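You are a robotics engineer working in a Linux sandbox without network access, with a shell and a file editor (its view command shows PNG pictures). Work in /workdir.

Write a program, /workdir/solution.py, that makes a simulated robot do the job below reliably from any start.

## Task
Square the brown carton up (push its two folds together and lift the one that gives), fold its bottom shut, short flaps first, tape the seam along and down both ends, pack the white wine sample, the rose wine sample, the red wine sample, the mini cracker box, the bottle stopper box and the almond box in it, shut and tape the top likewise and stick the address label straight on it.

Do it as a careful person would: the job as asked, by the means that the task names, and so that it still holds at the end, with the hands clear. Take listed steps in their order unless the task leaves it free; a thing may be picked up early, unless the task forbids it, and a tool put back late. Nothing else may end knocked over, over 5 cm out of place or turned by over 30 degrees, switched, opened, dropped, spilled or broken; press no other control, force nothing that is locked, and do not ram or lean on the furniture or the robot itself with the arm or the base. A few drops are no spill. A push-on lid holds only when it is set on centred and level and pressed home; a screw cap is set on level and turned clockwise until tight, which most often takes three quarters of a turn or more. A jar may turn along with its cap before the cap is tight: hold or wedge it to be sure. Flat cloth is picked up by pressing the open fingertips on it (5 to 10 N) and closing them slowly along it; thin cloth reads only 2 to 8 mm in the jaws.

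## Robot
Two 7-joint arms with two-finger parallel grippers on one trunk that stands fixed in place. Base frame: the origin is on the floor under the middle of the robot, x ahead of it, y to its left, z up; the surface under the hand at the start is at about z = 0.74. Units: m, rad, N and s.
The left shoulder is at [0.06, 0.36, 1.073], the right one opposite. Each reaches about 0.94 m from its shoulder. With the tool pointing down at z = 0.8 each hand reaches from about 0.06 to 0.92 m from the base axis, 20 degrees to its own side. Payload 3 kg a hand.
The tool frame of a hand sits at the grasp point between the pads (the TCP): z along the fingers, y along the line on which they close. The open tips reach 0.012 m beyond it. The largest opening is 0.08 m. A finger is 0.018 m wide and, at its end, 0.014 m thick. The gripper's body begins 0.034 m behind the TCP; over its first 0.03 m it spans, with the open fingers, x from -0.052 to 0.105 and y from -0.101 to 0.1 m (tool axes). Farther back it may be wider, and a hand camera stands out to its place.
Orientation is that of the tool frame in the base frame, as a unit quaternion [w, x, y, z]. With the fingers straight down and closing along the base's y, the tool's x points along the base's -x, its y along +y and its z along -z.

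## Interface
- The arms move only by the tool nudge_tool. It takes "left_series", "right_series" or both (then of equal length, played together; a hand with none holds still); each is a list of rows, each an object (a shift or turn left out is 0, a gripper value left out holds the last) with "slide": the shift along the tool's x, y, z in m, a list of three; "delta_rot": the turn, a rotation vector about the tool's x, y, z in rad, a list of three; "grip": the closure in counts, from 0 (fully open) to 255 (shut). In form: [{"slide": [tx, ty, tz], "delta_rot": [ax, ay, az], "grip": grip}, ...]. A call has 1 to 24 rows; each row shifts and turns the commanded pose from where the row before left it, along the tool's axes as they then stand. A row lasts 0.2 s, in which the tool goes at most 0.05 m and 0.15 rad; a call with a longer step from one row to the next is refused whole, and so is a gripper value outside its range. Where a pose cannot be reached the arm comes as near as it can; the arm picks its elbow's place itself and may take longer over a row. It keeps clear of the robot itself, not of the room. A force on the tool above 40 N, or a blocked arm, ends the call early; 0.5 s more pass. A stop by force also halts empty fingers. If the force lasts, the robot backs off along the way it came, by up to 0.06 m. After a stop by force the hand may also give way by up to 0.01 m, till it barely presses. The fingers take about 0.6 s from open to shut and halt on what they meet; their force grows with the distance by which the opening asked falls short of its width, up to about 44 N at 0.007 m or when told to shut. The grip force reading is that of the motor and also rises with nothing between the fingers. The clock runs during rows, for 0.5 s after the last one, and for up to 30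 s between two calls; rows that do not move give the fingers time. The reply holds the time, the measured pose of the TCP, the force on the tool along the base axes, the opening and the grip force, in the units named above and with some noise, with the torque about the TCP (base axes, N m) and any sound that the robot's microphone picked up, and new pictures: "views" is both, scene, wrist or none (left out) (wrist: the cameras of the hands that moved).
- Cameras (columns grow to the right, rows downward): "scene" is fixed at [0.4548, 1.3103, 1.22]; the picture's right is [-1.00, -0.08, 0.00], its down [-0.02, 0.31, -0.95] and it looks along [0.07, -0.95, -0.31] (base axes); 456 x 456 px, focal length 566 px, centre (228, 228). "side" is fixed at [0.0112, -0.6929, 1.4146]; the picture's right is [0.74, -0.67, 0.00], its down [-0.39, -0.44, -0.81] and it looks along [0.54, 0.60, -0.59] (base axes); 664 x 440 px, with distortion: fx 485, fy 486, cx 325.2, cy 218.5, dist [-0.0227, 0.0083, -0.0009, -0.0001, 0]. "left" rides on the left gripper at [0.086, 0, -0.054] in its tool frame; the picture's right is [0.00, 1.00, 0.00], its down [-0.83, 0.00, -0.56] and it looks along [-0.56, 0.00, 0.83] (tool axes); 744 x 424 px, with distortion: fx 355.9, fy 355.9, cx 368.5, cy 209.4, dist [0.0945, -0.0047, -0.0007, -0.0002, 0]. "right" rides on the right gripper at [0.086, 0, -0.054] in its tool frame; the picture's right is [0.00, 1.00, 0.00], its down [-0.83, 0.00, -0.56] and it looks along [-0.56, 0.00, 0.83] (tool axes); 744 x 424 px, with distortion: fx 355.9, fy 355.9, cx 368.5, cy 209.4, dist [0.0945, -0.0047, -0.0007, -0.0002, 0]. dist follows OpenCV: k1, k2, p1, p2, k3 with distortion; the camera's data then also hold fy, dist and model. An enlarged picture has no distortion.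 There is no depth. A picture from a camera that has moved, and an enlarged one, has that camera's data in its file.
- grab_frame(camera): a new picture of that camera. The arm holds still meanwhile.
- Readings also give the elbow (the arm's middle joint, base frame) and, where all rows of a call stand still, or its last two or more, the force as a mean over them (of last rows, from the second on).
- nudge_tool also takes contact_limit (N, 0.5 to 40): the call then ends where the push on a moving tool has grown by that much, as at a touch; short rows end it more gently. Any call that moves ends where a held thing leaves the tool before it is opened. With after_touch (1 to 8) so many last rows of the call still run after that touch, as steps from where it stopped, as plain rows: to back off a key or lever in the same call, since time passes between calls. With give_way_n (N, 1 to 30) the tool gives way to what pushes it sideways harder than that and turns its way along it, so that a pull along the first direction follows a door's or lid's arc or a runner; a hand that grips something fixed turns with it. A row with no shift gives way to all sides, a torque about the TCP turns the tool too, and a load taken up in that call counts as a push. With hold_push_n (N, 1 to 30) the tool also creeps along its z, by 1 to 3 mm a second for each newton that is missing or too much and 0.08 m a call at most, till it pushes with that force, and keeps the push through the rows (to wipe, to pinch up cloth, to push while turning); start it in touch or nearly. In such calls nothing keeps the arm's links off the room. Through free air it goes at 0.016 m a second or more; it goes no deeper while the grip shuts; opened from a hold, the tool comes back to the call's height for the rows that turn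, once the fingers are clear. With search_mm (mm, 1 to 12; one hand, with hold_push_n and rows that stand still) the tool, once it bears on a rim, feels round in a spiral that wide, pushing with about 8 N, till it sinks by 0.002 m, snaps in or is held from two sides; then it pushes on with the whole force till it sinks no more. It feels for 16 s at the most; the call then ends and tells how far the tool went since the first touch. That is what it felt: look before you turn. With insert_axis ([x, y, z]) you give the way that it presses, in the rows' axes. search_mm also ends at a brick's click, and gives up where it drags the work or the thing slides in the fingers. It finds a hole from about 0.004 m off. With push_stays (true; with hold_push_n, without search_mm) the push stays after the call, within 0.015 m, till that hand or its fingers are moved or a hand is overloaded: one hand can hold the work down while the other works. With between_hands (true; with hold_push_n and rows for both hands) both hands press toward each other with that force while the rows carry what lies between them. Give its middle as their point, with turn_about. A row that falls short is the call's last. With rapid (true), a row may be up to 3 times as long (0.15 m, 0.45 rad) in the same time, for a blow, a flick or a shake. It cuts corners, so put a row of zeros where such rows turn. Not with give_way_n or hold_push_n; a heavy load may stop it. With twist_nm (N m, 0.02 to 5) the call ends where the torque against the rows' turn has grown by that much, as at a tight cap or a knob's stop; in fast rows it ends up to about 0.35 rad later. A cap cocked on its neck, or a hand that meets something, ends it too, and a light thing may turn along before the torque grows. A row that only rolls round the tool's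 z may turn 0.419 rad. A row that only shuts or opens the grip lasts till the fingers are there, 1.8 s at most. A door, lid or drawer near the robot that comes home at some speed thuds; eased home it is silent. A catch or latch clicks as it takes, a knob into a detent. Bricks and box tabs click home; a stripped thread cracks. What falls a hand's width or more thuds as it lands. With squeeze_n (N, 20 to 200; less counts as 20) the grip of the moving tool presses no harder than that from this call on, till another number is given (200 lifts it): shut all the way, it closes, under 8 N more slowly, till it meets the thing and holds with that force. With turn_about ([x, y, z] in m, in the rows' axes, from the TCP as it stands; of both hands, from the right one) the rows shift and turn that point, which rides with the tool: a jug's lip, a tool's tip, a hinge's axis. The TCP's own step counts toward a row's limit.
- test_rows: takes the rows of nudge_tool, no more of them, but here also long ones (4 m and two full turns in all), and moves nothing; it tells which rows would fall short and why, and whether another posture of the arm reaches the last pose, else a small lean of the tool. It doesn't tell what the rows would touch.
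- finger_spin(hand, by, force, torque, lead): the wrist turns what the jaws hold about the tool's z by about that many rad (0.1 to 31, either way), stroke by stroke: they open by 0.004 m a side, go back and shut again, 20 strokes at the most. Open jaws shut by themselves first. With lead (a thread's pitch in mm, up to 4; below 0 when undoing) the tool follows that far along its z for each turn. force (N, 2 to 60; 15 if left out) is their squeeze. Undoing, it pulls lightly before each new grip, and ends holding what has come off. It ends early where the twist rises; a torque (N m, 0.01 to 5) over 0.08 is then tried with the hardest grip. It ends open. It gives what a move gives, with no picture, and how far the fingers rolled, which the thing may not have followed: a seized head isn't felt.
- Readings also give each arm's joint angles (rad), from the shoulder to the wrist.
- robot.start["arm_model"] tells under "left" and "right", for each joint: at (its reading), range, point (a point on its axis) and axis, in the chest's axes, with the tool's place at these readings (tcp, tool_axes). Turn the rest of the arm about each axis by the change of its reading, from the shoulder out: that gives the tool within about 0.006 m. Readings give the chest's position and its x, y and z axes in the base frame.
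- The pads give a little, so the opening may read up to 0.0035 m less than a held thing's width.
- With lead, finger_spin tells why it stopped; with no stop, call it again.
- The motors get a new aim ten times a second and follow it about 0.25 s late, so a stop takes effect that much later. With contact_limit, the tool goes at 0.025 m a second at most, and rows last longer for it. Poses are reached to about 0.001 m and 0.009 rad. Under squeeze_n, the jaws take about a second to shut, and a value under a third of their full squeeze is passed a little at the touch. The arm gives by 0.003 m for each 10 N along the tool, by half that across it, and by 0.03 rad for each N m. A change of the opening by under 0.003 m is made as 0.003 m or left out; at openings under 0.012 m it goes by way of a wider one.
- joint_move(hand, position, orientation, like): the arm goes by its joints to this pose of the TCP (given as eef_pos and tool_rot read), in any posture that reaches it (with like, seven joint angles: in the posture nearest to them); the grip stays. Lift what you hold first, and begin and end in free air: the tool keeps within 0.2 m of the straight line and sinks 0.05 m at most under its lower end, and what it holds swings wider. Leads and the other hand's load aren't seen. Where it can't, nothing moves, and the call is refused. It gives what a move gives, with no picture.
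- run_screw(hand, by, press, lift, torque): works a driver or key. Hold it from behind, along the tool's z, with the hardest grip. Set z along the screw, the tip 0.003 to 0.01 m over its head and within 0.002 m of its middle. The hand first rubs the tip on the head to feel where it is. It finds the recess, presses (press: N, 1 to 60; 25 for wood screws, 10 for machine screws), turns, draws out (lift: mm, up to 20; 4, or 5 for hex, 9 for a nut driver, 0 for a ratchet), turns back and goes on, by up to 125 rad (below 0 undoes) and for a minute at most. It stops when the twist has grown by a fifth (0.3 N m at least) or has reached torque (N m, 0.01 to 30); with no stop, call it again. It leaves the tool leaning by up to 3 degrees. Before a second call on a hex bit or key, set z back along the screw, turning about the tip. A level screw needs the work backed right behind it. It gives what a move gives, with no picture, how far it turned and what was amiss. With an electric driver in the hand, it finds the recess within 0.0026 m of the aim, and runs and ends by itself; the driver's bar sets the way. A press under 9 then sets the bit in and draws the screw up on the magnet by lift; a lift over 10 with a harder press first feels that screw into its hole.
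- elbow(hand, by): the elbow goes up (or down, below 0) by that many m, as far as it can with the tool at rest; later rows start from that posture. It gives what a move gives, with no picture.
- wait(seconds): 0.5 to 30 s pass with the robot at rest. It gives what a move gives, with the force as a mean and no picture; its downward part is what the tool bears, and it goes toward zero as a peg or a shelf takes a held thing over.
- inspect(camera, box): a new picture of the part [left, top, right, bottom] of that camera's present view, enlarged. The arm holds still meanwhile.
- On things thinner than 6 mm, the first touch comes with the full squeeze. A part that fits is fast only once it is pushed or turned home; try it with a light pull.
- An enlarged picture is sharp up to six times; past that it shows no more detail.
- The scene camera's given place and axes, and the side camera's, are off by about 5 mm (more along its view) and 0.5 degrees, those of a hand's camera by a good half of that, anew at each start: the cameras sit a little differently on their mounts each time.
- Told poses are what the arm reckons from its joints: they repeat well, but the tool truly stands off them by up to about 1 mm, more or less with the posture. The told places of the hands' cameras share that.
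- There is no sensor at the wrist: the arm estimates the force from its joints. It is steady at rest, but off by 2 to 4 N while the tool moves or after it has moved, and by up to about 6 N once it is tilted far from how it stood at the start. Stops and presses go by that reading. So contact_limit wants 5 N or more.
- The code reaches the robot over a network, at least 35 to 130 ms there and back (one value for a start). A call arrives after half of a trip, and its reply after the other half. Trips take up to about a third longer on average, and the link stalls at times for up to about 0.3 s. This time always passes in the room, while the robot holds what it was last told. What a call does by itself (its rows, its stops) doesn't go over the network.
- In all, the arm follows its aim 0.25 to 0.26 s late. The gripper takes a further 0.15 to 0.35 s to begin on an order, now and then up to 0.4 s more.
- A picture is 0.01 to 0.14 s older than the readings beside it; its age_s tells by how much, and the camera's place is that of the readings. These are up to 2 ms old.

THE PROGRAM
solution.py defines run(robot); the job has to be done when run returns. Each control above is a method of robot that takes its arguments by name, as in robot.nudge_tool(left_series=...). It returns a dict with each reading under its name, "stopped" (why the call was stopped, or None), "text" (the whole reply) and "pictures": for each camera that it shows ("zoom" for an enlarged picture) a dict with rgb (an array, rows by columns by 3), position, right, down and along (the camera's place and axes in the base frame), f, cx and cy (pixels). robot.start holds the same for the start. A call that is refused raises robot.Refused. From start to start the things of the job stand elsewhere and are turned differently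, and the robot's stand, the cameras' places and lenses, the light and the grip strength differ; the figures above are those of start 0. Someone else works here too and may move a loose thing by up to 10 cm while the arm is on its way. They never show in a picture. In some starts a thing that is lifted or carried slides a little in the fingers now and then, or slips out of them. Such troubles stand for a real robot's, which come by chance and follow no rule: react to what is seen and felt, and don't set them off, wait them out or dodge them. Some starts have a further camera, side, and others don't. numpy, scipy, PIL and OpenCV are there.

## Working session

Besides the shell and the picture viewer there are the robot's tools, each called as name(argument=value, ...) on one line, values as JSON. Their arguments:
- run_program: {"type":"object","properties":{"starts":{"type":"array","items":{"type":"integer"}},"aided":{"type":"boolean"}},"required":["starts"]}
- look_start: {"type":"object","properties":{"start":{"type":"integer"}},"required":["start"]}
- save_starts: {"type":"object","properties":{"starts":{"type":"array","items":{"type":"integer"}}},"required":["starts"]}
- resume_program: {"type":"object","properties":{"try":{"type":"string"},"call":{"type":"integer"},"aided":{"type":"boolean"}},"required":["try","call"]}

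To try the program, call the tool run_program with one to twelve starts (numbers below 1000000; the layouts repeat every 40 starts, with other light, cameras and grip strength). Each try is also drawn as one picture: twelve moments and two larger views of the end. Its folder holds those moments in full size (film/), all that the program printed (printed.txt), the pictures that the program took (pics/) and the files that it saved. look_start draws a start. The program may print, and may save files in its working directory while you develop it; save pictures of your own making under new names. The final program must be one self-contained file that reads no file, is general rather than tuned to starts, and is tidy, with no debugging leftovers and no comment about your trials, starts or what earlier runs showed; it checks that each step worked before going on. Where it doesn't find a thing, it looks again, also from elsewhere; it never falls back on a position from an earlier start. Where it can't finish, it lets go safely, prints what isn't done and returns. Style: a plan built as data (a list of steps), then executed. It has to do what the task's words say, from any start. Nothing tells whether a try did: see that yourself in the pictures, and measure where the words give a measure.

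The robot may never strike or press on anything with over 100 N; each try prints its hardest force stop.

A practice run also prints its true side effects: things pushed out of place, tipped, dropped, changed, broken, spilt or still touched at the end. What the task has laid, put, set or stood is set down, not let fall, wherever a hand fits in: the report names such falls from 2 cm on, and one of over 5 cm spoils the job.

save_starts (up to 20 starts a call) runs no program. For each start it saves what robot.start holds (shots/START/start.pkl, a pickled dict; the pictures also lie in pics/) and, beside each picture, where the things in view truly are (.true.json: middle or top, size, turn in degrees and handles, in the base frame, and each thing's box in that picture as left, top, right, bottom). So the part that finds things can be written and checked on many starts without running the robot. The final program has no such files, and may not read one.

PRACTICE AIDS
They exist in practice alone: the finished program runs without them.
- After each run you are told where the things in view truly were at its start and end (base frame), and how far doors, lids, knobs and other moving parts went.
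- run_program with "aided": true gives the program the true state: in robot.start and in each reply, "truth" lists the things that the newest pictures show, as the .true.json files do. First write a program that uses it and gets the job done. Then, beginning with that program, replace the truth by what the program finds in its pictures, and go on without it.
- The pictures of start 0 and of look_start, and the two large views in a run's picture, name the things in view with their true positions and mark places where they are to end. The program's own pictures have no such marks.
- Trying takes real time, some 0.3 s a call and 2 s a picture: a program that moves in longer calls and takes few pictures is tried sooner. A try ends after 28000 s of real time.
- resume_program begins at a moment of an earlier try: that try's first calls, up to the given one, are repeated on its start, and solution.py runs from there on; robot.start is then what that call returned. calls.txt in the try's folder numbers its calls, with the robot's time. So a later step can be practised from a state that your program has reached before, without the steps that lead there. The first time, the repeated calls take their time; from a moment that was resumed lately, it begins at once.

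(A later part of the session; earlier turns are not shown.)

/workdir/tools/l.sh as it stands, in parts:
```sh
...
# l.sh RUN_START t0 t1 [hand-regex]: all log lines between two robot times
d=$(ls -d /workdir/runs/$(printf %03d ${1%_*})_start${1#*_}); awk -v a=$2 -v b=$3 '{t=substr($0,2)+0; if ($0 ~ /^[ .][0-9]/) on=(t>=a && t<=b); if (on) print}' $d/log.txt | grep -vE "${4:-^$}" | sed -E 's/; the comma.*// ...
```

run_program(starts=[101,141,145,147,140,181], aided=true)

```text
start 101: the program ran to its end; ended at 1187 s after 671 calls; force stops 1, the hardest at 53 N; side effects: none; picture: runs/106_start101/film.png
truly, at the start (base frame, m): brown carton middle [0.604, 0.14, 0.742], turned -77.0 degrees; white wine sample middle [0.575, 0.358, 0.758], turned -30.0 degrees; brown carton inside top [0.561, 0.13, 0.828], turned -77.0 degrees; rose wine sample middle [0.721, 0.336, 0.758], turned -23.0 degrees; red wine sample middle [0.856, 0.233, 0.758], turned -39.0 degrees; mini cracker box middle [0.846, 0.517, 0.757], turned -146.0 degrees; bottle stopper box middle [0.537, 0.453, 0.756], turned 19.0 degrees; almond box middle [0.69, 0.509, 0.755], turned 139.0 degrees; address label middle [0.681, -0.409, 0.815], turned -90.0 degrees; brown carton back bottom flap middle [0.552, -0.047, 0.752], turned to 0.0 degrees (shut 90.0, open 0.0); brown carton right bottom flap middle [0.564, -0.08, 0.745], turned to -0.0 degrees (shut 90.0, open 0.0); brown carton back wall middle [0.644, -0.025, 0.752], turned to 178.0 degrees (shut 90.0, open 0.0); brown carton front bottom flap middle [0.513, 0.119, 0.742], turned to 0.0 degrees (shut 90.0, open 0.0); brown carton left bottom flap middle [0.508, 0.154, 0.749], turned to 0.0 degrees (shut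 90.0, open 0.0); brown carton left wall middle [0.596, 0.175, 0.749], turned to 2.0 degrees (shut 90.0, open 0.0); brown carton left top flap middle [0.683, 0.195, 0.749], turned to 0.0 degrees (shut 90.0, open 0.0)
truly, at the end (base frame, m): brown carton middle [0.615, 0.22, 0.792], turned -6.0 degrees; white wine sample middle [0.701, 0.105, 0.765], turned 85.0 degrees; brown carton inside top [0.606, 0.133, 0.748], turned -6.0 degrees; rose wine sample middle [0.506, 0.121, 0.765], turned -95.0 degrees; red wine sample middle [0.665, 0.11, 0.765], turned 85.0 degrees; mini cracker box middle [0.545, 0.119, 0.764], turned 84.0 degrees; bottle stopper box middle [0.606, 0.114, 0.759], turned -95.0 degrees; almond box middle [0.604, 0.114, 0.79], turned 84.0 degrees; address label middle [0.573, -0.448, 0.74], turned 129.0 degrees
truly, parts that move: brown carton back bottom flap turns from 90 (shut) to 0 (open) degrees: 0 at the start, -2.9 to 90.3 on the way, 90 at the end; brown carton right bottom flap turns from 90 (shut) to 0 (open) degrees: -0 at the start, -0 to 120.3 on the way, 89.7 at the end; brown carton back wall turns from 90 (shut) to 0 (open) degrees: 178 at the start, 45.8 to 178 on the way, 90.1 at the end; brown carton front bottom flap turns from 90 (shut) to 0 (open) degrees: 0 at the start, -1.4 to 90.3 on the way, 90 at the end; brown carton left bottom flap turns from 90 (shut) to 0 (open) degrees: 0 at the start, 0 to 122.2 on the way, 89.7 at the end; brown carton left wall turns from 90 (shut) to 0 (open) degrees: 2 at the start, 2 to 134.2 on the way, 89.9 at the end; brown carton left top flap turns from 90 (shut) to 0 (open) degrees: 0 at the start, 0 to 121.2 on the way, 89.9 at the end; brown carton back top flap turns from 90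 (shut) to 0 (open) degrees: 0 at the start, -0.2 to 90.2 on the way, 90.1 at the end
stick the label on: the label is not on the box
stick the label on: stopped in row 8 (right hand): the force on the tool passed its limit at 53 N (the readings are from after the stop); the commanded pose is now the measured one
stick the label on: the label is not to be seen
stick the label on: the label is not to be seen

start 141: the program ran to its end; ended at 1106 s after 569 calls; force stops 0; side effects: none; picture: runs/106_start141/film.png
truly, at the start (base frame, m): brown carton middle [0.604, 0.14, 0.742], turned -77.0 degrees; white wine sample middle [0.575, 0.358, 0.758], turned -30.0 degrees; brown carton inside top [0.561, 0.13, 0.828], turned -77.0 degrees; rose wine sample middle [0.721, 0.336, 0.758], turned -23.0 degrees; red wine sample middle [0.856, 0.233, 0.758], turned -39.0 degrees; mini cracker box middle [0.846, 0.517, 0.757], turned -146.0 degrees; bottle stopper box middle [0.537, 0.453, 0.756], turned 19.0 degrees; almond box middle [0.69, 0.509, 0.755], turned 139.0 degrees; address label middle [0.681, -0.409, 0.815], turned -90.0 degrees; brown carton back bottom flap middle [0.552, -0.047, 0.752], turned to 0.0 degrees (shut 90.0, open 0.0); brown carton right bottom flap middle [0.564, -0.08, 0.745], turned to -0.0 degrees (shut 90.0, open 0.0); brown carton back wall middle [0.644, -0.025, 0.752], turned to 178.0 degrees (shut 90.0, open 0.0); brown carton right wall middle [0.652, -0.059, 0.745], turned to 2.0 degrees (shut 90.0, open 0.0); brown carton left bottom flap middle [0.508, 0.154, 0.749], turned to 0.0 degrees (shut 90.0, open 0.0); brown carton front bottom flap middle [0.513, 0.119, 0.742], turned to 0.0 degrees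 (shut 90.0, open 0.0); brown carton left wall middle [0.596, 0.175, 0.749], turned to 2.0 degrees (shut 90.0, open 0.0)
truly, at the end (base frame, m): brown carton middle [0.613, 0.207, 0.792], turned -5.0 degrees; white wine sample middle [0.702, 0.095, 0.765], turned 87.0 degrees; brown carton inside top [0.606, 0.121, 0.748], turned -5.0 degrees; rose wine sample middle [0.506, 0.11, 0.765], turned -95.0 degrees; red wine sample middle [0.666, 0.098, 0.765], turned 87.0 degrees; mini cracker box middle [0.545, 0.107, 0.764], turned -95.0 degrees; bottle stopper box middle [0.606, 0.102, 0.759], turned -94.0 degrees; almond box middle [0.605, 0.103, 0.79], turned 85.0 degrees; address label middle [0.612, 0.078, 0.845], turned -94.0 degrees
truly, parts that move: brown carton back bottom flap turns from 90 (shut) to 0 (open) degrees: 0 at the start, -2.8 to 90.3 on the way, 90 at the end; brown carton right bottom flap turns from 90 (shut) to 0 (open) degrees: -0 at the start, -0 to 119.7 on the way, 89.7 at the end; brown carton back wall turns from 90 (shut) to 0 (open) degrees: 178 at the start, 45.1 to 178 on the way, 90.1 at the end; brown carton right wall turns from 90 (shut) to 0 (open) degrees: 2 at the start, 2 to 134.9 on the way, 89.9 at the end; brown carton left bottom flap turns from 90 (shut) to 0 (open) degrees: 0 at the start, 0 to 121.4 on the way, 89.7 at the end; brown carton front bottom flap turns from 90 (shut) to 0 (open) degrees: 0 at the start, -1.5 to 90.3 on the way, 90 at the end; brown carton left wall turns from 90 (shut) to 0 (open) degrees: 2 at the start, 2 to 113.8 on the way, 89.9 at the end; brown carton back top flap turns from 90 (shut) to 0 (open) degrees: 0 at the start, -0.2 to 90.3 on the way, 90.2 at the end
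pack the almond box: stopped in row 13 (left hand): the held thing left the tool; the commanded pose is now the measured one

start 145: the program ran to its end; ended at 614 s after 306 calls; force stops 3, the hardest at 53 N; side effects: none; picture: runs/106_start145/film.png
truly, at the start (base frame, m): brown carton middle [0.607, -0.066, 0.742], turned -97.0 degrees; white wine sample middle [0.54, 0.101, 0.758], turned -17.0 degrees; brown carton inside top [0.563, -0.061, 0.828], turned -97.0 degrees; rose wine sample middle [0.849, 0.259, 0.758], turned -9.0 degrees; red wine sample middle [0.805, -0.175, 0.758], turned 164.0 degrees; mini cracker box middle [0.688, 0.286, 0.757], turned -72.0 degrees; bottle stopper box middle [0.76, 0.26, 0.756], turned 82.0 degrees; almond box middle [0.839, 0.16, 0.755], turned -3.0 degrees; address label middle [0.576, -0.612, 0.815], turned -97.0 degrees; brown carton back wall middle [0.587, -0.235, 0.752], turned to 178.0 degrees (shut 90.0, open 0.0); brown carton back bottom flap middle [0.493, -0.224, 0.752], turned to 0.0 degrees (shut 90.0, open 0.0); brown carton right bottom flap middle [0.493, -0.259, 0.745], turned to -0.0 degrees (shut 90.0, open 0.0); brown carton back top flap middle [0.68, -0.246, 0.752], turned to 0.0 degrees (shut 90.0, open 0.0); red tape gun middle [0.578, -0.456, 0.769], turned -7.0 degrees; brown carton left bottom flap middle [0.522, -0.021, 0.749], turned to 0.0 degrees (shut 90.0, open 0.0); brown carton left wall middle [0.611, -0.032, 0.749], turned to 2.0 degrees (shut 90.0, open 0.0)
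truly, at the end (base frame, m): brown carton middle [0.577, -0.172, 0.876], turned 171.0 degrees; white wine sample middle [0.514, 0.301, 0.758], turned 90.0 degrees; brown carton inside top [0.563, -0.258, 0.921], turned 171.0 degrees; rose wine sample middle [0.566, 0.427, 0.758], turned 45.0 degrees; red wine sample middle [0.663, 0.4, 0.758], turned -180.0 degrees; mini cracker box middle [0.688, 0.286, 0.757], turned -72.0 degrees; bottle stopper box middle [0.79, 0.273, 0.756], turned 90.0 degrees; almond box middle [0.815, 0.375, 0.755], turned 0.0 degrees; address label middle [0.576, -0.612, 0.815], turned -97.0 degrees; brown carton back bottom flap middle [0.55, -0.339, 0.97], turned to 6.0 degrees (shut 90.0, open 0.0); brown carton right bottom flap middle [0.483, -0.246, 0.937], turned to 71.3 degrees (shut 90.0, open 0.0); brown carton back wall middle [0.549, -0.344, 0.876], turned to 90.5 degrees (shut 90.0, open 0.0); brown carton right wall middle [0.442, -0.239, 0.876], turned to 89.5 degrees (shut 90.0, open 0.0); brown carton left bottom flap middle [0.643, -0.27, 0.937], turned to 71.3 degrees (shut 90.0, open 0.0); brown carton front bottom flap middle [0.577, -0.172, 0.97], turned to -0.5 degrees (shut 90.0, open 0.0); brown carton back top flap middle [0.55, -0.339, 0.783], turned to 7.0 degrees (shut 90.0, open 0.0)
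truly, parts that move: brown carton back wall turns from 90 (shut) to 0 (open) degrees: 178 at the start, 45.4 to 178 on the way, 90.5 at the end; brown carton back bottom flap turns from 90 (shut) to 0 (open) degrees: 0 at the start, -2.8 to 12.6 on the way, 6 at the end; brown carton right bottom flap turns from 90 (shut) to 0 (open) degrees: -0 at the start, -0 to 121.2 on the way, 71.3 at the end; brown carton back top flap turns from 90 (shut) to 0 (open) degrees: 0 at the start, -0.1 to 7 on the way, 7 at the end; brown carton left bottom flap turns from 90 (shut) to 0 (open) degrees: 0 at the start, 0 to 121.4 on the way, 71.3 at the end; brown carton left wall turns from 90 (shut) to 0 (open) degrees: 2 at the start, 2 to 112.3 on the way, 89.5 at the end; brown carton front bottom flap turns from 90 (shut) to 0 (open) degrees: 0 at the start, -2.1 to 7.8 on the way, -0.5 at the end; brown carton front top flap turns from 90 (shut) to 0 (open) degrees: 0 at the start, -7.8 to 0 on the way, -7.2 at the end
fold the bottom shut: the left hand fell short by 0.016 m and 0.01 rad
fold the bottom shut: stopped in row 4 (left hand): the force on the tool passed its limit at 53 N (the readings are from after the stop); the commanded pose is now the measured one
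fold the bottom shut: stopped in row 4 (left hand): the force on the tool passed its limit at 51 N (the readings are from after the stop); the commanded pose is now the measured one
fold the bottom shut: stopped in row 4 (left hand): the force on the tool passed its limit at 50 N (the readings are from after the stop); the commanded pose is now the measured one

start 147: the program ran to its end; ended at 1364 s after 707 calls; force stops 0; side effects: none; picture: runs/106_start147/film.png
truly, at the start (base frame, m): brown carton middle [0.604, 0.0, 0.742], turned -104.0 degrees; white wine sample middle [0.601, 0.374, 0.758], turned 34.0 degrees; brown carton inside top [0.56, 0.011, 0.828], turned -104.0 degrees; rose wine sample middle [0.642, 0.18, 0.758], turned -119.0 degrees; red wine sample middle [0.851, -0.031, 0.758], turned -148.0 degrees; mini cracker box middle [0.54, 0.281, 0.757], turned 22.0 degrees; bottle stopper box middle [0.734, 0.285, 0.756], turned 115.0 degrees; almond box middle [0.789, 0.146, 0.755], turned 14.0 degrees; address label middle [0.508, -0.538, 0.815], turned -104.0 degrees; brown carton back bottom flap middle [0.472, -0.143, 0.752], turned to 0.0 degrees (shut 90.0, open 0.0); brown carton back wall middle [0.563, -0.165, 0.752], turned to 178.0 degrees (shut 90.0, open 0.0); red tape gun middle [0.529, -0.383, 0.769], turned -14.0 degrees; brown carton back top flap middle [0.654, -0.187, 0.752], turned to 0.0 degrees (shut 90.0, open 0.0); brown carton left bottom flap middle [0.525, 0.056, 0.749], turned to 0.0 degrees (shut 90.0, open 0.0); brown carton front bottom flap middle [0.512, 0.022, 0.742], turned to 0.0 degrees (shut 90.0, open 0.0); brown carton left wall middle [0.612, 0.034, 0.749], turned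 to 2.0 degrees (shut 90.0, open 0.0)
truly, at the end (base frame, m): brown carton middle [0.605, 0.209, 0.792], turned -10.0 degrees; white wine sample middle [0.683, 0.089, 0.765], turned -100.0 degrees; brown carton inside top [0.589, 0.124, 0.748], turned -10.0 degrees; rose wine sample middle [0.489, 0.123, 0.765], turned 79.0 degrees; red wine sample middle [0.647, 0.094, 0.765], turned 80.0 degrees; mini cracker box middle [0.528, 0.116, 0.764], turned 79.0 degrees; bottle stopper box middle [0.588, 0.106, 0.759], turned 79.0 degrees; almond box middle [0.589, 0.106, 0.79], turned -100.0 degrees; address label middle [0.587, 0.08, 0.845], turned -99.0 degrees; label feeder middle [0.533, -0.544, 0.777], turned -104.0 degrees; red tape gun middle [0.53, -0.383, 0.769], turned -14.0 degrees
truly, parts that move: brown carton back bottom flap turns from 90 (shut) to 0 (open) degrees: 0 at the start, -3.1 to 90.3 on the way, 90 at the end; brown carton back wall turns from 90 (shut) to 0 (open) degrees: 178 at the start, 45 to 178 on the way, 90.3 at the end; brown carton back top flap turns from 90 (shut) to 0 (open) degrees: 0 at the start, 0 to 90.3 on the way, 90.2 at the end; brown carton left bottom flap turns from 90 (shut) to 0 (open) degrees: 0 at the start, 0 to 121.7 on the way, 89.7 at the end; brown carton front bottom flap turns from 90 (shut) to 0 (open) degrees: 0 at the start, -1.4 to 90.2 on the way, 90 at the end; brown carton left wall turns from 90 (shut) to 0 (open) degrees: 2 at the start, 2 to 114.9 on the way, 89.7 at the end; brown carton right wall turns from 90 (shut) to 0 (open) degrees: 2 at the start, 2 to 135 on the way, 89.7 at the end; brown carton right top flap turns from 90 (shut) to 0 (open) degrees: -0 at the start, -0 to 120.7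 on the way, 89.9 at the end

start 140: the program ran to its end; ended at 1060 s after 563 calls; force stops 0; side effects: none; picture: runs/106_start140/film.png
truly, at the start (base frame, m): brown carton middle [0.623, -0.07, 0.742], turned -134.0 degrees; white wine sample middle [0.67, 0.315, 0.758], turned 143.0 degrees; brown carton inside top [0.591, -0.039, 0.828], turned -134.0 degrees; rose wine sample middle [0.554, 0.299, 0.758], turned -108.0 degrees; red wine sample middle [0.888, 0.208, 0.758], turned 13.0 degrees; mini cracker box middle [0.763, 0.156, 0.757], turned -61.0 degrees; bottle stopper box middle [0.592, 0.165, 0.756], turned -28.0 degrees; almond box middle [0.779, 0.278, 0.755], turned 15.0 degrees; address label middle [0.513, -0.606, 0.815], turned -90.0 degrees; brown carton back top flap middle [0.573, -0.258, 0.752], turned to 0.0 degrees (shut 90.0, open 0.0); brown carton right top flap middle [0.545, -0.28, 0.745], turned to -0.0 degrees (shut 90.0, open 0.0); brown carton back wall middle [0.505, -0.192, 0.752], turned to 178.0 degrees (shut 90.0, open 0.0); red tape gun middle [0.628, -0.376, 0.769], turned -1.0 degrees; brown carton right wall middle [0.48, -0.218, 0.745], turned to 2.0 degrees (shut 90.0, open 0.0); brown carton front top flap middle [0.69, -0.135, 0.742], turned to 0.0 degrees (shut 90.0, open 0.0); brown carton back bottom flap middle [0.437, -0.127, 0.752], turned to 0.0 degrees (shut 90.0, open 0.0)
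truly, at the end (base frame, m): brown carton middle [0.619, 0.213, 0.792], turned -6.0 degrees; white wine sample middle [0.704, 0.098, 0.765], turned 85.0 degrees; brown carton inside top [0.61, 0.127, 0.748], turned -6.0 degrees; rose wine sample middle [0.51, 0.117, 0.765], turned -96.0 degrees; mini cracker box middle [0.549, 0.115, 0.764], turned -96.0 degrees; bottle stopper box middle [0.61, 0.108, 0.759], turned -96.0 degrees; almond box middle [0.608, 0.109, 0.79], turned -96.0 degrees; address label middle [0.614, 0.082, 0.845], turned -96.0 degrees; label feeder middle [0.539, -0.606, 0.777], turned -90.0 degrees; red tape gun middle [0.63, -0.375, 0.769], turned -2.0 degrees
truly, parts that move: brown carton back top flap turns from 90 (shut) to 0 (open) degrees: 0 at the start, 0 to 90.3 on the way, 90.2 at the end; brown carton right top flap turns from 90 (shut) to 0 (open) degrees: -0 at the start, -0.1 to 120.5 on the way, 89.9 at the end; brown carton back wall turns from 90 (shut) to 0 (open) degrees: 178 at the start, 45.1 to 178 on the way, 90.2 at the end; brown carton right wall turns from 90 (shut) to 0 (open) degrees: 2 at the start, 2 to 134.9 on the way, 89.8 at the end; brown carton front top flap turns from 90 (shut) to 0 (open) degrees: 0 at the start, -1.5 to 90.3 on the way, 90.2 at the end; brown carton back bottom flap turns from 90 (shut) to 0 (open) degrees: 0 at the start, -2.8 to 90.3 on the way, 90 at the end; brown carton left bottom flap turns from 90 (shut) to 0 (open) degrees: 0 at the start, 0 to 121.8 on the way, 89.7 at the end; brown carton left wall turns from 90 (shut) to 0 (open) degrees: 2 at the start, 2 to 114.2 on the way, 89.8 at the end

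start 181: the program ran to its end; ended at 1048 s after 539 calls; force stops 0; side effects: none; picture: runs/106_start181/film.png
truly, at the start (base frame, m): brown carton middle [0.604, 0.14, 0.742], turned -77.0 degrees; white wine sample middle [0.575, 0.358, 0.758], turned -30.0 degrees; brown carton inside top [0.561, 0.13, 0.828], turned -77.0 degrees; rose wine sample middle [0.721, 0.335, 0.758], turned -23.0 degrees; red wine sample middle [0.856, 0.233, 0.758], turned -39.0 degrees; mini cracker box middle [0.846, 0.516, 0.757], turned -146.0 degrees; bottle stopper box middle [0.537, 0.453, 0.756], turned 19.0 degrees; almond box middle [0.691, 0.509, 0.755], turned 139.0 degrees; address label middle [0.681, -0.409, 0.815], turned -90.0 degrees; brown carton back wall middle [0.644, -0.025, 0.752], turned to 178.0 degrees (shut 90.0, open 0.0); brown carton back top flap middle [0.735, -0.003, 0.752], turned to 0.0 degrees (shut 90.0, open 0.0); brown carton back bottom flap middle [0.552, -0.047, 0.752], turned to 0.0 degrees (shut 90.0, open 0.0); brown carton left wall middle [0.596, 0.174, 0.749], turned to 2.0 degrees (shut 90.0, open 0.0); brown carton front top flap middle [0.695, 0.162, 0.742], turned to 0.0 degrees (shut 90.0, open 0.0); brown carton front bottom flap middle [0.513, 0.118, 0.742], turned to 0.0 degrees (shut 90.0, open 0.0); brown carton left top flap middle [0.683, 0.195, 0.749], turned to 0.0 degrees (shut 90.0, open 0.0)
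truly, at the end (base frame, m): brown carton middle [0.612, 0.206, 0.792], turned -4.0 degrees; white wine sample middle [0.702, 0.093, 0.765], turned 87.0 degrees; brown carton inside top [0.606, 0.119, 0.748], turned -4.0 degrees; rose wine sample middle [0.507, 0.107, 0.765], turned -94.0 degrees; red wine sample middle [0.666, 0.098, 0.765], turned 87.0 degrees; mini cracker box middle [0.546, 0.105, 0.764], turned -94.0 degrees; bottle stopper box middle [0.608, 0.1, 0.759], turned -94.0 degrees; almond box middle [0.606, 0.101, 0.79], turned 86.0 degrees; address label middle [0.611, 0.077, 0.845], turned -92.0 degrees
truly, parts that move: brown carton back wall turns from 90 (shut) to 0 (open) degrees: 178 at the start, 45 to 178 on the way, 90.2 at the end; brown carton back top flap turns from 90 (shut) to 0 (open) degrees: 0 at the start, 0 to 90.3 on the way, 90.2 at the end; brown carton back bottom flap turns from 90 (shut) to 0 (open) degrees: 0 at the start, -2.8 to 90.3 on the way, 90 at the end; brown carton left wall turns from 90 (shut) to 0 (open) degrees: 2 at the start, 2 to 135 on the way, 89.8 at the end; brown carton front top flap turns from 90 (shut) to 0 (open) degrees: 0 at the start, -1 to 90.3 on the way, 90.2 at the end; brown carton front bottom flap turns from 90 (shut) to 0 (open) degrees: 0 at the start, -1.5 to 90.3 on the way, 90 at the end; brown carton left top flap turns from 90 (shut) to 0 (open) degrees: 0 at the start, -1.5 to 121.3 on the way, 89.9 at the end; brown carton left bottom flap turns from 90 (shut) to 0 (open) degrees: 0 at the start, 0 to 122.1 on the way, 89.7 at the end
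```

```bash
cd /workdir; awk '/^== fold/{p=1} p' runs/106_start145/log.txt | sed -E 's/; the comma.*//; s/ +/ /g; s/\[ /[/g' | cut -c1-170 | head -70
```

```text
== fold 396 19:45
.398.6 l [0.42 0.46 1.14] e [0 0 0] 0.00 F [0 0 -2] w0.080 
.398.6 r [0.572 0.035 1.096] e [0 0 0] 0.01 F [-1 1 0] w0.080 
 401.6 l [0.614 0.389 1.12 ] jm [-0.01 0.02 -0.13 1.92 0.27 1.27 -1.88] 
 405.3 r [0.566 -0.149 1.121] jm [0.18 -0.09 0.14 2.08 0.29 1.07 -1.29] 
 carton [0.5971 0.1201 -6.1871 -7.2794 -0.5383 -0.6994 -0.0033 -0.8851] 395 0.95 [0. 0.]
 CMP box [0.597 0.12 ] -6 err [1 3] -0.5 l-0 r0 f0 b-0 w83 z0.927
 410.2 r [0.388 -0.028 1.123] jm [-0.92 1.02 2.05 2.25 -0.86 1.43 -3.15] 
.412.1 r [0.404 0.122 0.992] e [0 1 -1] 0.00 F [-1 0 2] w0.080 
 COMFORT left 0.14
 414.8 l [0.751 0.221 1.122] jm [-0.47 0.69 0.98 1.24 -0.44 1.44 -1.25] 
.416.6 l [0.784 0.066 0.993] e [-1 -1 0] 0.01 F [1 -1 0] w0.080 
.420.9 l [0.712 0.074 0.912] e [0 0 2] 0.00 F [-2 -2 3] w0.080 
.420.9 r [0.478 0.113 0.912] e [1 0 2] 0.01 F [1 2 5] w0.080 
.429.0 l [0.73 0.072 0.968] e [0 -1 -1] 0.00 F [2 -1 -2] w0.080 
.429.0 r [0.46 0.114 0.968] e [1 -1 0] 0.00 F [0 0 -2] w0.080 
.430.2 l [0.73 0.072 1.042] e [0 0 0] 0.00 F [0 0 0] w0.080 
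.430.2 r [0.459 0.114 1.042] e [1 -1 0] 0.01 F [0 1 0] w0.080 
.432.2 r [0.426 -0.184 1.123] e [-1 0 0] 0.00 F [0 1 0] w0.080 
 436.8 r [0.568 -0.148 1.121] jm [-0.06 -0.09 0.37 2.08 0.31 1.06 -1.29] 
 carton [0.5975 0.123 -6.7095 -3.022 72. -3.9427 72. 6.0555] 193 0.94 [0. 0.]
 CMP box [0.597 0.123] -7 err [0 6] -0.4 l72 r71 f-2 b-2 w83 z0.927
.439.0 l [0.603 0.173 0.985] e [0 0 0] 0.00 F [1 0 0] w0.080 
.441.6 l [0.604 0.173 0.936] e [0 0 1] 0.00 F [2 -1 2] w0.080 
.443.4 r [0.587 0.035 1.036] e [0 0 -1] 0.00 F [-1 0 0] w0.080 
 445.7 r [0.587 0.034 1.027] e [0 0 7] 0.00 F [-4 0 13] w0.080 
.448.1 r [0.593 0.081 1.005] e [1 0 1] 0.01 F [0 1 -1] w0.080 
.449.3 l [0.603 0.174 0.965] e [0 1 0] 0.01 F [2 -1 -1] w0.080 
.450.4 l [0.603 0.174 1.05 ] e [0 0 0] 0.00 F [2 0 -1] w0.080 
.452.2 l [0.63 0.39 1.12] e [1 -1 0] 0.01 F [1 -1 -2] w0.080 
 455.0 r [0.598 0.118 0.945] e [1 -1 3] 0.01 F [0 -1 10] w0.080 
 459.6 r [0.598 0.118 0.945] e [1 -1 3] 0.01 F [0 -1 10] w0.080 
.461.9 r [0.593 0.077 1.018] e [1 -1 -1] 0.00 F [0 1 -1] w0.080 
.464.5 r [0.567 -0.144 1.121] e [1 1 1] 0.00 F [0 0 -1] w0.080 
 carton [0.5967 0.1215 -5.9015 -2.9843 72. 1.8319 72. 3.4785] 405 0.76 [0.0333 0.0333]
 CMP box [0.597 0.122] -6 err [0 2] 1.0 l72 r82 f-1 b7 w88 z0.927
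.469.1 l [0.606 0.21 1.036] e [0 0 -1] 0.00 F [0 0 -1] w0.080 
 471.3 l [0.606 0.21 1.026] e [0 0 6] 0.00 F [-2 1 12] w0.080 
 473.7 l [0.603 0.165 1.021] e [2 4 16] 0.01 F [-6 8 36] w0.080 
TROUBLE the left hand fell short by 0.016 m and 0.01 rad @fold_flaps:1615 crease_long_flap:1575 move:326 follow:303
 476.3 l [0.602 0.17 1.035] e [-2 -2 -15] 0.00 F [-1 0 -2] w0.080 
.476.3 r [0.564 -0.152 1.151] e [0 0 1] 0.00 F [-1 1 -2] w0.080 
 478.5 r [0.42 -0.46 1.139] jm [-0.25 -0.59 -0.02 2.46 -0. 1.27 -0.26] 
.479.5 l [0.602 0.17 1.06 ] e [0 0 0] 0.00 F [0 0 -2] w0.080 
 482.6 l [0.42 0.46 1.14] jm [-0.25 -0.59 -0.01 2.46 -0.01 1.27 -0.26] 
 483.5 l [0.42 0.46 1.14] jm [-0.26 -0.59 -0.01 2.46 -0.01 1.27 -0.27] 
 485.1 r [0.42 -0.46 1.14] jm [-0.25 -0.58 -0.02 2.46 -0.01 1.27 -0.26] 
.485.9 l [0.42 0.46 1.14] e [0 0 0] 0.00 F [0 -2 0] w0.080 
.485.9 r [0.42 -0.46 1.14] e [0 1 0] 0.00 F [0 1 0] w0.080 
 489.0 l [0.624 0.39 1.12 ] jm [-0.02 0.06 -0.12 1.87 0.27 1.29 -1.9 ] 
 491.9 r [0.569 -0.148 1.12 ] jm [0.23 -0.08 0.09 2.07 0.28 1.05 -1.27] 
 carton [0.5945 0.0923 -6.8118 0.5031 75. 5.3482 75. 7.512 ] 401 0.77 [0. -0.0667]
 CMP box [0.594 0.092] -7 err [-1 11] 0.1 l71 r72 f1 b7 w90 z0.927
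.499.1 l [0.604 0.181 1.037] e [-1 0 0] 0.00 F [0 -1 -1] w0.080 
.501.6 l [0.606 0.181 1.019] e [0 1 -1] 0.00 F [0 -1 -1] w0.080 
.504.0 l [0.599 0.133 1.004] e [-1 1 -1] 0.00 F [0 -1 -1] w0.080 
.506.9 l [0.595 0.096 0.941] e [0 1 -1] 0.00 F [1 0 -2] w0.080 
.513.7 l [0.6 0.139 1.018] e [0 1 -1] 0.00 F [1 0 -3] w0.080 
.515.5 l [0.627 0.36 1.121] e [1 0 1] 0.00 F [0 -1 -2] w0.080 
 carton [0.5845 0.0073 -7.014 -0.1729 75. 3.786 75. 3.223 ] 428 0.76 [0. 0.]
 CMP box [0.585 0.007] -7 err [-1 10] -0.1 l71 r72 f-2 b7 w90 z0.927
 NOTE flaps 0.8 0.8
.519.0 l [0.595 0.095 1.034] e [0 -1 -2] 0.00 F [1 -1 -2] w0.080 
.521.2 l [0.596 0.097 1.023] e [1 1 3] 0.00 F [-2 1 4] w0.080 
 523.6 l [0.592 0.052 1.018] e [3 5 13] 0.01 F [0 10 22] w0.080 
 525.0 l [0.595 0.039 1.022] e [10 28 80] 0.02 F [3 -2 8] w0.080 row 4 (left hand): the force on the tool passed its limit a
TROUBLE stopped in row 4 (left hand): the force on the tool passed its limit at 53 N (the readings are from after the @fold_flaps:1615 crease_long_flap:1579 move:326 foll
 527.4 l [0.594 0.047 1.046] e [-2 0 -5] 0.00 F [0 0 -2] w0.080 
.527.4 r [0.568 -0.156 1.149] e [0 1 0] 0.00 F [0 1 -2] w0.080 
 529.6 r [0.42 -0.461 1.14 ] jm [-0.28 -0.58 0. 2.45 0. 1.27 -0.28] 
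```

```bash
cd /workdir && awk '/^== label/{p=1} p' runs/106_start101/log.txt | sed -E 's/; the comma.*//; s/ +/ /g; s/\[ /[/g' | cut -c1-170 | head -60; cat src/l_label.py
```

```text
== label 960 20:04
 carton [0.6131 0.1343 -5.7872 -0.1479 90. 89.9848 90. 90.4272] 330 1.00 [0. 0.]
 CMP box [0.613 0.134] -6 err [1 1] -0.1 l90 r90 f90 b90 w90 z0.843
. find label 0.07 0.13 106 [0.4769 0.0031 92.2482]
.963.9 r [0.586 -0.135 1.12 ] e [0 0 0] 0.00 F [0 0 -1] w0.027 
 966.2 r [0.621 -0.408 1.019] jm [0.05 0.1 -0.14 2.08 0.02 0.96 -0.1 ] 
. find label 0.70 1.00 79 [0.6814 -0.4077 -0.0899]
 CMP label [0.681 -0.408] -0 err [0 1] -0.1 
 968.9 r [0.636 -0.478 0.972] jm [-0.47 0.55 -0.03 1.71 0.92 1.62 -0.82] 
.971.0 r [0.636 -0.479 0.82 ] e [0 0 -1] 0.01 F [-1 0 0] w0.027 
.972.6 r [0.635 -0.434 0.815] e [0 0 -1] 0.01 F [-2 0 0] w0.027 
.973.5 r [0.635 -0.434 0.816] e [0 0 0] 0.01 F [0 0 0] w0.012 
.975.8 r [0.643 -0.433 0.838] e [0 1 1] 0.01 F [-2 -1 -2] w0.012 
.976.8 r [0.642 -0.433 0.837] e [-1 -1 -1] 0.00 F [-6 -1 -1] w0.000 
.980.9 r [0.702 -0.434 0.918] e [0 0 -1] 0.01 F [-4 1 -3] w0.000 
.983.5 r [0.685 -0.434 1.016] e [0 0 0] 0.01 F [-3 0 -3] w0.000 
.988.8 r [0.667 -0.039 1.008] e [0 0 1] 0.00 F [-3 0 -1] w0.000 
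.991.7 r [0.652 0.061 0.952] e [1 0 0] 0.00 F [-2 0 0] w0.000 
.997.1 r [0.588 0.067 0.892] e [0 0 0] 0.01 F [-1 1 -1] w0.000 
.999.0 r [0.575 0.069 0.869] e [0 0 -1] 0.00 F [-1 -1 0] w0.000 
.1000.2 r [0.575 0.069 0.87 ] e [0 0 0] 0.01 F [-2 0 0] w0.020 
.1002.3 r [0.572 0.04 0.87 ] e [0 1 0] 0.01 F [-2 0 -2] w0.020 
.1003.8 r [0.569 -0. 1.07 ] e [0 0 0] 0.00 F [-3 1 -2] w0.020 
 1006.7 r [0.586 -0.135 1.12 ] jm [0.02 -0.02 0.32 2. 0.28 1.07 -1.26] 
. find label 0.24 0.24 107 [0.6602 0.0009 -36.3406]
TROUBLE the label is not on the box @stick_label:2108
.1009.4 l [0.641 0.41 1.148] e [-1 0 0] 0.00 F [0 -1 -3] w0.080 
.1009.4 r [0.586 -0.142 1.149] e [0 1 0] 0.00 F [-2 0 0] w0.020 
 1011.6 r [0.42 -0.46 1.14] jm [-0.26 -0.58 -0.01 2.46 -0.01 1.27 -0.26] 
 1015.3 l [0.42 0.46 1.14] jm [-0.26 -0.59 -0.01 2.46 -0.01 1.26 -0.26] 
 1016.1 l [0.42 0.46 1.14] jm [-0.26 -0.59 -0.01 2.46 -0.01 1.27 -0.27] 
 1016.9 r [0.42 -0.46 1.14] jm [-0.26 -0.58 -0.01 2.45 -0.01 1.27 -0.26] 
 1019.9 l [0.64 0.403 1.12 ] jm [-0.05 0.11 -0.11 1.8 0.27 1.31 -1.91] 
 1022.7 r [0.586 -0.135 1.12 ] jm [0.22 -0.02 0.12 2. 0.27 1.07 -1.25] 
 carton [0.6073 0.1335 -5.9201 0.1763 90. 88.8384 90. 87.8216] 328 0.74 [0.1 0.1]
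 CMP box [0.607 0.133] -6 err [1 0] -0.2 l90 r90 f90 b90 w90 z0.843
. find label 0.17 0.22 110 [0.5767 0.0844 -40.0058]
.1027.6 r [0.586 -0.134 1.12 ] e [0 1 0] 0.00 F [0 -1 1] w0.027 
 1030.1 r [0.621 -0.408 1.02 ] jm [0.02 0.1 -0.11 2.08 0.02 0.96 -0.1 ] 
. find label 0.38 0.47 77 [0.7374 -0.4069 -16.0329]
 CMP label [0.737 -0.407] -16 err [129 22] 13.0 tilt 90
 1033.1 r [0.674 -0.462 0.971] jm [-0.35 0.49 -0.1 1.83 1.16 1.4 -0.74] 
 1035.3 r [0.674 -0.464 0.845] e [1 -1 24] 0.01 F [-3 1 2] w0.025 row 8 (right hand): the force on the tool passed its limit 
TROUBLE stopped in row 8 (right hand): the force on the tool passed its limit at 53 N (the readings are from after the @stick_label:2105 peel_label:2079 move:326 follow:2
.1037.5 l [0.641 0.411 1.149] e [0 0 0] 0.00 F [0 0 -3] w0.080 
.1037.5 r [0.667 -0.49 0.855] e [0 0 -3] 0.00 F [-2 2 -2] w0.022 
 1040.5 l [0.42 0.46 1.14] jm [-0.18 -0.59 -0.08 2.46 -0.05 1.27 -0.23] 
.1042.3 r [0.666 -0.49 1.06 ] e [-1 0 0] 0.00 F [-1 1 -3] w0.022 
 1044.6 r [0.42 -0.46 1.14] jm [-0.26 -0.58 -0.01 2.46 -0. 1.27 -0.27] 
 1045.3 l [0.42 0.46 1.14] jm [-0.18 -0.59 -0.08 2.46 -0.05 1.27 -0.23] 
 1046.1 r [0.42 -0.46 1.14] jm [-0.26 -0.58 -0.01 2.46 -0. 1.27 -0.27] 
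 1049.1 l [0.635 0.402 1.12 ] jm [-0.01 0.1 -0.14 1.82 0.28 1.31 -1.92] 
 1051.2 r [0.579 -0.135 1.12 ] jm [0.22 -0.04 0.12 2.02 0.27 1.06 -1.25] 
 carton [0.6067 0.1347 -5.7223 -0.2211 90. 89.8487 90. 89.8537] 326 1.00 [0. 0.]
 CMP box [0.607 0.135] -6 err [0 1] -0.0 l90 r90 f90 b90 w90 z0.843
. find label 0.08 0.13 106 [0.4758 0.0035 91.7666]
.1053.1 r [0.579 -0.135 1.12 ] e [0 0 0] 0.00 F [0 0 1] w0.027 
 1055.4 r [0.677 -0.407 1.02 ] jm [-0.06 0.26 -0.01 1.86 0. 1.02 -0.08] 
. find label -0.04 0.02 77 [0.6832 -0.5678 -84.4777]
 1058.9 l [0.42 0.46 1.14] jm [-0.09 -0.59 -0.15 2.46 -0.09 1.27 -0.19] 


# ---------------------------------------------------------------- the label
# The right hand pinches the label's overhanging end at its right corner.

PINCH = vec(-0.046, -0.026, 0.075)
LAYING = [(0.057, 0.16, 80), (0.045, 0.108, 80), (0.04, 0.097, 78), (0.012, 0.08, 70), (-0.016, 0.05, 65), (-0.031, 0.025, 60)]


def pinch_rotation(place, skew, pitch, hang):
    """The hand on a label that lies like a place; with hang, the label's far end points that much down."""
    way = heading(place.yaw + 90 - skew)
    return turn(place.across, hang) @ aimed(way * cos(pitch) - UP * sin(pitch), np.cross(UP, way))


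def peeling_way(label, skew):
    """The way to the label's corner (three poses), and on till it is peeled off upward and hangs."""
    corner = PINCH - 0.00015 * abs(skew) * AHEAD

    def peeled(length, hang, pitch):
        return label.at(*corner + length * vec(1 - cos(hang), 0, sin(hang))), pinch_rotation(label, skew, pitch, hang)

    pinch = moved(peeled(0, 0, 26.5), 0.001 * UP)
    aside = moved(pinch, 0.005 * UP - 0.045 * heading(label.yaw + 90 - skew))
    top = Place(peeled(0.1, 90, 0)[0] + 0.1 * UP - np.clip(label.middle[0] - 0.55, 0, 0.05) * AHEAD, label.yaw / 2)
    return [moved(aside, 0.15 * UP), aside, pinch, peeled(0.015, 25, 20), peeled(0.034, 40, 5),
            peeled(0.06, 55, 0), peeled(0.115, 65, 0), (top.middle, pinch_rotation(top, skew, 0, 90))]


def peeling_skew(rig, label):
    return max((0, 20, -15, 35), key=lambda skew: min(rig.comfort(RIGHT, peeling_way(label, skew)), 0.2))


def laying_way(box, skew):
    """The way that sets the hanging label's far end on the right long flap and rolls it down toward the robot."""
    return [(box.at(along, PINCH[1] - FLAP / 2, up + 0.002), pinch_rotation(box, skew, 0, hang)) for along, up, hang in LAYING]


def laying_stage(box):
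    way = laying_way(box, 0)
    return Stage([(RIGHT, 0.02, [way[0], way[-1], moved(way[-1], -0.03 * box.across)])])


def label_work(job):
    label = job.eyes.places["label"]
    return Stage([(RIGHT, 0.03, peeling_way(label, peeling_skew(job.rig, label))), *laying_stage(job.box).ways])


def peel_label(job):
    rig, eyes = job.rig, job.eyes
    rig.grip({RIGHT: 0.027})
    rig.swing(RIGHT, (eyes.places["label"].at(up=0.28) - 0.06 * AHEAD, aimed(-UP, -AHEAD)))
    label = eyes.locate("label", eyes.view(RIGHT))
    skew = peeling_skew(rig, label)
    above, aside, pinch, *peeling, hanging = way = peeling_way(label, skew)
    rig.swing(RIGHT, *way, *laying_way(job.box, skew)[::5])
    rig.move(RIGHT, aside, gently=True)
    rig.move(RIGHT, pinch, pace=0.01)
    rig.grip({RIGHT: 0.012})
    rig.move(RIGHT, *peeling[:2], pace=0.004)
    rig.grip({RIGHT: 0}, squeeze=200)
    rig.move(RIGHT, *peeling[2:], pace=0.006)
    job.pinch = skew
    rig.move(RIGHT, hanging, gently=True, pace=0.02)


def lay_label(job):
    rig, box = job.rig, job.box
    way = laying_way(box, job.pinch)
    rig.move(RIGHT, *way[:2], gently=True, pace=0.02)
    rig.move(RIGHT, *way[2:], pace=0.004)
    rig.grip({RIGHT: 0.02})
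    job.pinch = None
    rig.shift(RIGHT, -0.03 * box.across, pace=0.004)
    rig.shift(RIGHT, -0.04 * box.across + 0.2 * UP)


def stick_label(job):
    job.eyes.box(HANDS, SHUT)
    if job.eyes.stuck_label():
        return
    if job.pinch is None:
        peel_label(job)
    lay_label(job)
    if not job.eyes.stuck_label():
        raise Trouble("the label is not on the box")


def press_label(job):
    """Dabs the whole label down with the fingertips."""
    rig, box = job.rig, job.box

    def seen():
        label = job.eyes.stuck_label()
        if not label:
            raise Trouble("the label is not on the box")
        return Place(at_height(label.middle, UPRIGHT), box.yaw + wrap(label.yaw - box.yaw, 180))

    def dab(along, up):
        return laid.at(along, 0, TIP + up), aimed(-UP, -laid.along)

    laid = seen()
    rig.swing(RIGHT, dab(0.046, 0.18), dab(0.046, 0), dab(-0.046, 0))
    for opening in (0.008, 0.042):
        rig.grip({RIGHT: opening})
        rig.move(RIGHT, dab(0.046, 0.03))
        rig.move(RIGHT, *(dab(along, up) for along in np.linspace(0.046, -0.046, 5)
                          for up in (0.016, 0.008, 0.004, 0.002, 0, 0, 0.016)), pressing=True)
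    rig.rise(RIGHT, FREE)
    skew = seen().yaw - box.yaw
    log('    label skew %.1f' % skew); label_report(box)  # dev
    if abs(skew) > 10:
        raise Trouble(f"the label is {abs(skew):.0f} degrees askew")
```

```bash
cd /workdir && for r in 105_start101 106_start101 106_start141 106_start181 106_start140 106_start147; do echo $r; awk '/^== label/{p=1} p' runs/$r/log.txt | sed -E 's/; the comma.*//; s/ +/ /g; s/\[ /[/g' | sed -n '8,16p' | cut -c1-100; done; ls runs/106_start101/ | grep label | head -12;  ls runs/106_start101/film
```

```text
105_start101
 CMP label [0.682 -0.408] -0 err [1 1] -0.0 
 1141.1 r [0.636 -0.479 0.971] jm [-0.45 0.55 -0.05 1.7 0.93 1.63 -0.83] 
.1143.2 r [0.636 -0.477 0.821] e [0 1 0] 0.01 F [-1 0 -1] w0.027 
.1144.8 r [0.636 -0.434 0.816] e [0 0 0] 0.01 F [-3 0 -1] w0.027 
.1145.7 r [0.636 -0.434 0.816] e [0 0 0] 0.00 F [-3 0 -1] w0.012 
.1148.3 r [0.644 -0.433 0.837] e [0 0 0] 0.01 F [-2 0 -2] w0.012 
.1149.4 r [0.644 -0.433 0.837] e [0 0 0] 0.01 F [-1 1 -2] w0.000 
.1153.5 r [0.701 -0.434 0.92 ] e [-1 0 1] 0.01 F [-4 1 -3] w0.000 
.1155.9 r [0.686 -0.434 1.014] e [0 0 -1] 0.00 F [-3 -1 -3] w0.000 
106_start101
 CMP label [0.681 -0.408] -0 err [0 1] -0.1 
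 968.9 r [0.636 -0.478 0.972] jm [-0.47 0.55 -0.03 1.71 0.92 1.62 -0.82] 
.971.0 r [0.636 -0.479 0.82 ] e [0 0 -1] 0.01 F [-1 0 0] w0.027 
.972.6 r [0.635 -0.434 0.815] e [0 0 -1] 0.01 F [-2 0 0] w0.027 
.973.5 r [0.635 -0.434 0.816] e [0 0 0] 0.01 F [0 0 0] w0.012 
.975.8 r [0.643 -0.433 0.838] e [0 1 1] 0.01 F [-2 -1 -2] w0.012 
.976.8 r [0.642 -0.433 0.837] e [-1 -1 -1] 0.00 F [-6 -1 -1] w0.000 
.980.9 r [0.702 -0.434 0.918] e [0 0 -1] 0.01 F [-4 1 -3] w0.000 
.983.5 r [0.685 -0.434 1.016] e [0 0 0] 0.01 F [-3 0 -3] w0.000 
106_start141
 CMP label [0.681 -0.409] -0 err [0 0] -0.2 
 1023.6 r [0.636 -0.48 0.97 ] jm [-0.45 0.55 -0.05 1.7 0.93 1.63 -0.83] 
.1025.8 r [0.634 -0.48 0.822] e [-1 0 1] 0.01 F [0 1 -3] w0.027 
.1027.4 r [0.635 -0.434 0.816] e [0 0 0] 0.01 F [0 2 -4] w0.027 
.1028.6 r [0.635 -0.434 0.816] e [0 0 0] 0.01 F [1 2 -2] w0.012 
.1031.0 r [0.643 -0.435 0.836] e [0 0 -1] 0.01 F [2 1 -4] w0.012 
.1032.2 r [0.642 -0.435 0.836] e [-1 0 0] 0.00 F [-3 1 -3] w0.000 
.1036.4 r [0.702 -0.435 0.919] e [0 0 0] 0.01 F [2 0 -5] w0.000 
.1038.8 r [0.686 -0.435 1.015] e [0 0 0] 0.00 F [2 -1 -5] w0.000 
106_start181
 CMP label [0.681 -0.409] 0 err [0 0] 0.0 
 966.5 r [0.635 -0.48 0.972] jm [-0.48 0.55 -0.01 1.71 0.92 1.62 -0.83] 
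.968.6 r [0.634 -0.481 0.821] e [-1 0 0] 0.01 F [2 -1 4] w0.027 
.970.2 r [0.634 -0.436 0.815] e [0 0 -1] 0.00 F [2 -2 3] w0.027 
.971.4 r [0.634 -0.436 0.815] e [0 0 0] 0.00 F [2 -2 4] w0.012 
.973.7 r [0.643 -0.435 0.837] e [0 0 0] 0.01 F [3 1 3] w0.012 
.974.9 r [0.642 -0.435 0.838] e [-1 0 0] 0.00 F [0 1 3] w0.000 
.979.0 r [0.701 -0.435 0.92 ] e [0 0 1] 0.01 F [3 -1 4] w0.000 
.981.4 r [0.685 -0.435 1.014] e [0 0 -1] 0.00 F [4 -1 3] w0.000 
106_start140
 CMP label [0.514 -0.604] -0 err [1 2] -0.2 
 977.9 r [0.468 -0.674 0.971] jm [-0.92 0.55 0.01 1.68 0.61 1.86 -1.03] 
.980.0 r [0.468 -0.676 0.821] e [1 0 0] 0.01 F [3 -1 0] w0.027 
.981.6 r [0.467 -0.63 0.816] e [0 0 0] 0.00 F [3 -2 -1] w0.027 
.982.7 r [0.467 -0.63 0.816] e [0 0 0] 0.00 F [3 -2 -1] w0.012 
.985.1 r [0.476 -0.63 0.836] e [1 1 -1] 0.01 F [3 -1 -1] w0.012 
.986.2 r [0.474 -0.63 0.836] e [-2 0 0] 0.01 F [-2 -2 0] w0.000 
.990.3 r [0.533 -0.63 0.92 ] e [-1 0 0] 0.01 F [2 -2 -1] w0.000 
.992.9 r [0.567 -0.631 1.015] e [0 -1 0] 0.01 F [1 -4 -1] w0.000 
106_start147
 CMP label [0.508 -0.538] -14 err [0 0] 0.3 
 1276.8 r [0.447 -0.596 0.971] jm [-0.88 0.26 0. 2.14 0.8 1.6 -1. ] 
.1279.8 r [0.445 -0.596 0.821] e [-1 0 0] 0.00 F [1 5 -1] w0.027 
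.1281.4 r [0.457 -0.553 0.815] e [0 0 -1] 0.00 F [-1 5 0] w0.027 
.1282.6 r [0.457 -0.553 0.816] e [0 0 0] 0.00 F [0 5 0] w0.012 
 1285.0 r [0.465 -0.555 0.838] e [0 -1 1] 0.00 F [0 7 -1] w0.012 
.1286.2 r [0.465 -0.555 0.838] e [0 0 0] 0.00 F [1 7 -2] w0.000 
.1290.6 r [0.521 -0.568 0.919] e [0 0 0] 0.01 F [1 6 0] w0.000 
.1293.2 r [0.555 -0.576 1.015] e [0 0 0] 0.01 F [1 6 0] w0.000 
state_label.pkl
view099_label_l.pkl
view100_label_r.pkl
view101_label_l.pkl
view102_label_r.pkl
view103_label_r.pkl
view104_label_l.pkl
view105_label_r.pkl
view106_label_l.pkl
view107_label_r.pkl
view108_label_l.pkl
view109_label_r.pkl
00_0s.png
01_43s.png
02_91s.png
03_135s.png
04_193s.png
05_276s.png
06_428s.png
07_594s.png
08_733s.png
09_858s.png
10_1059s.png
11_1187s.png
```

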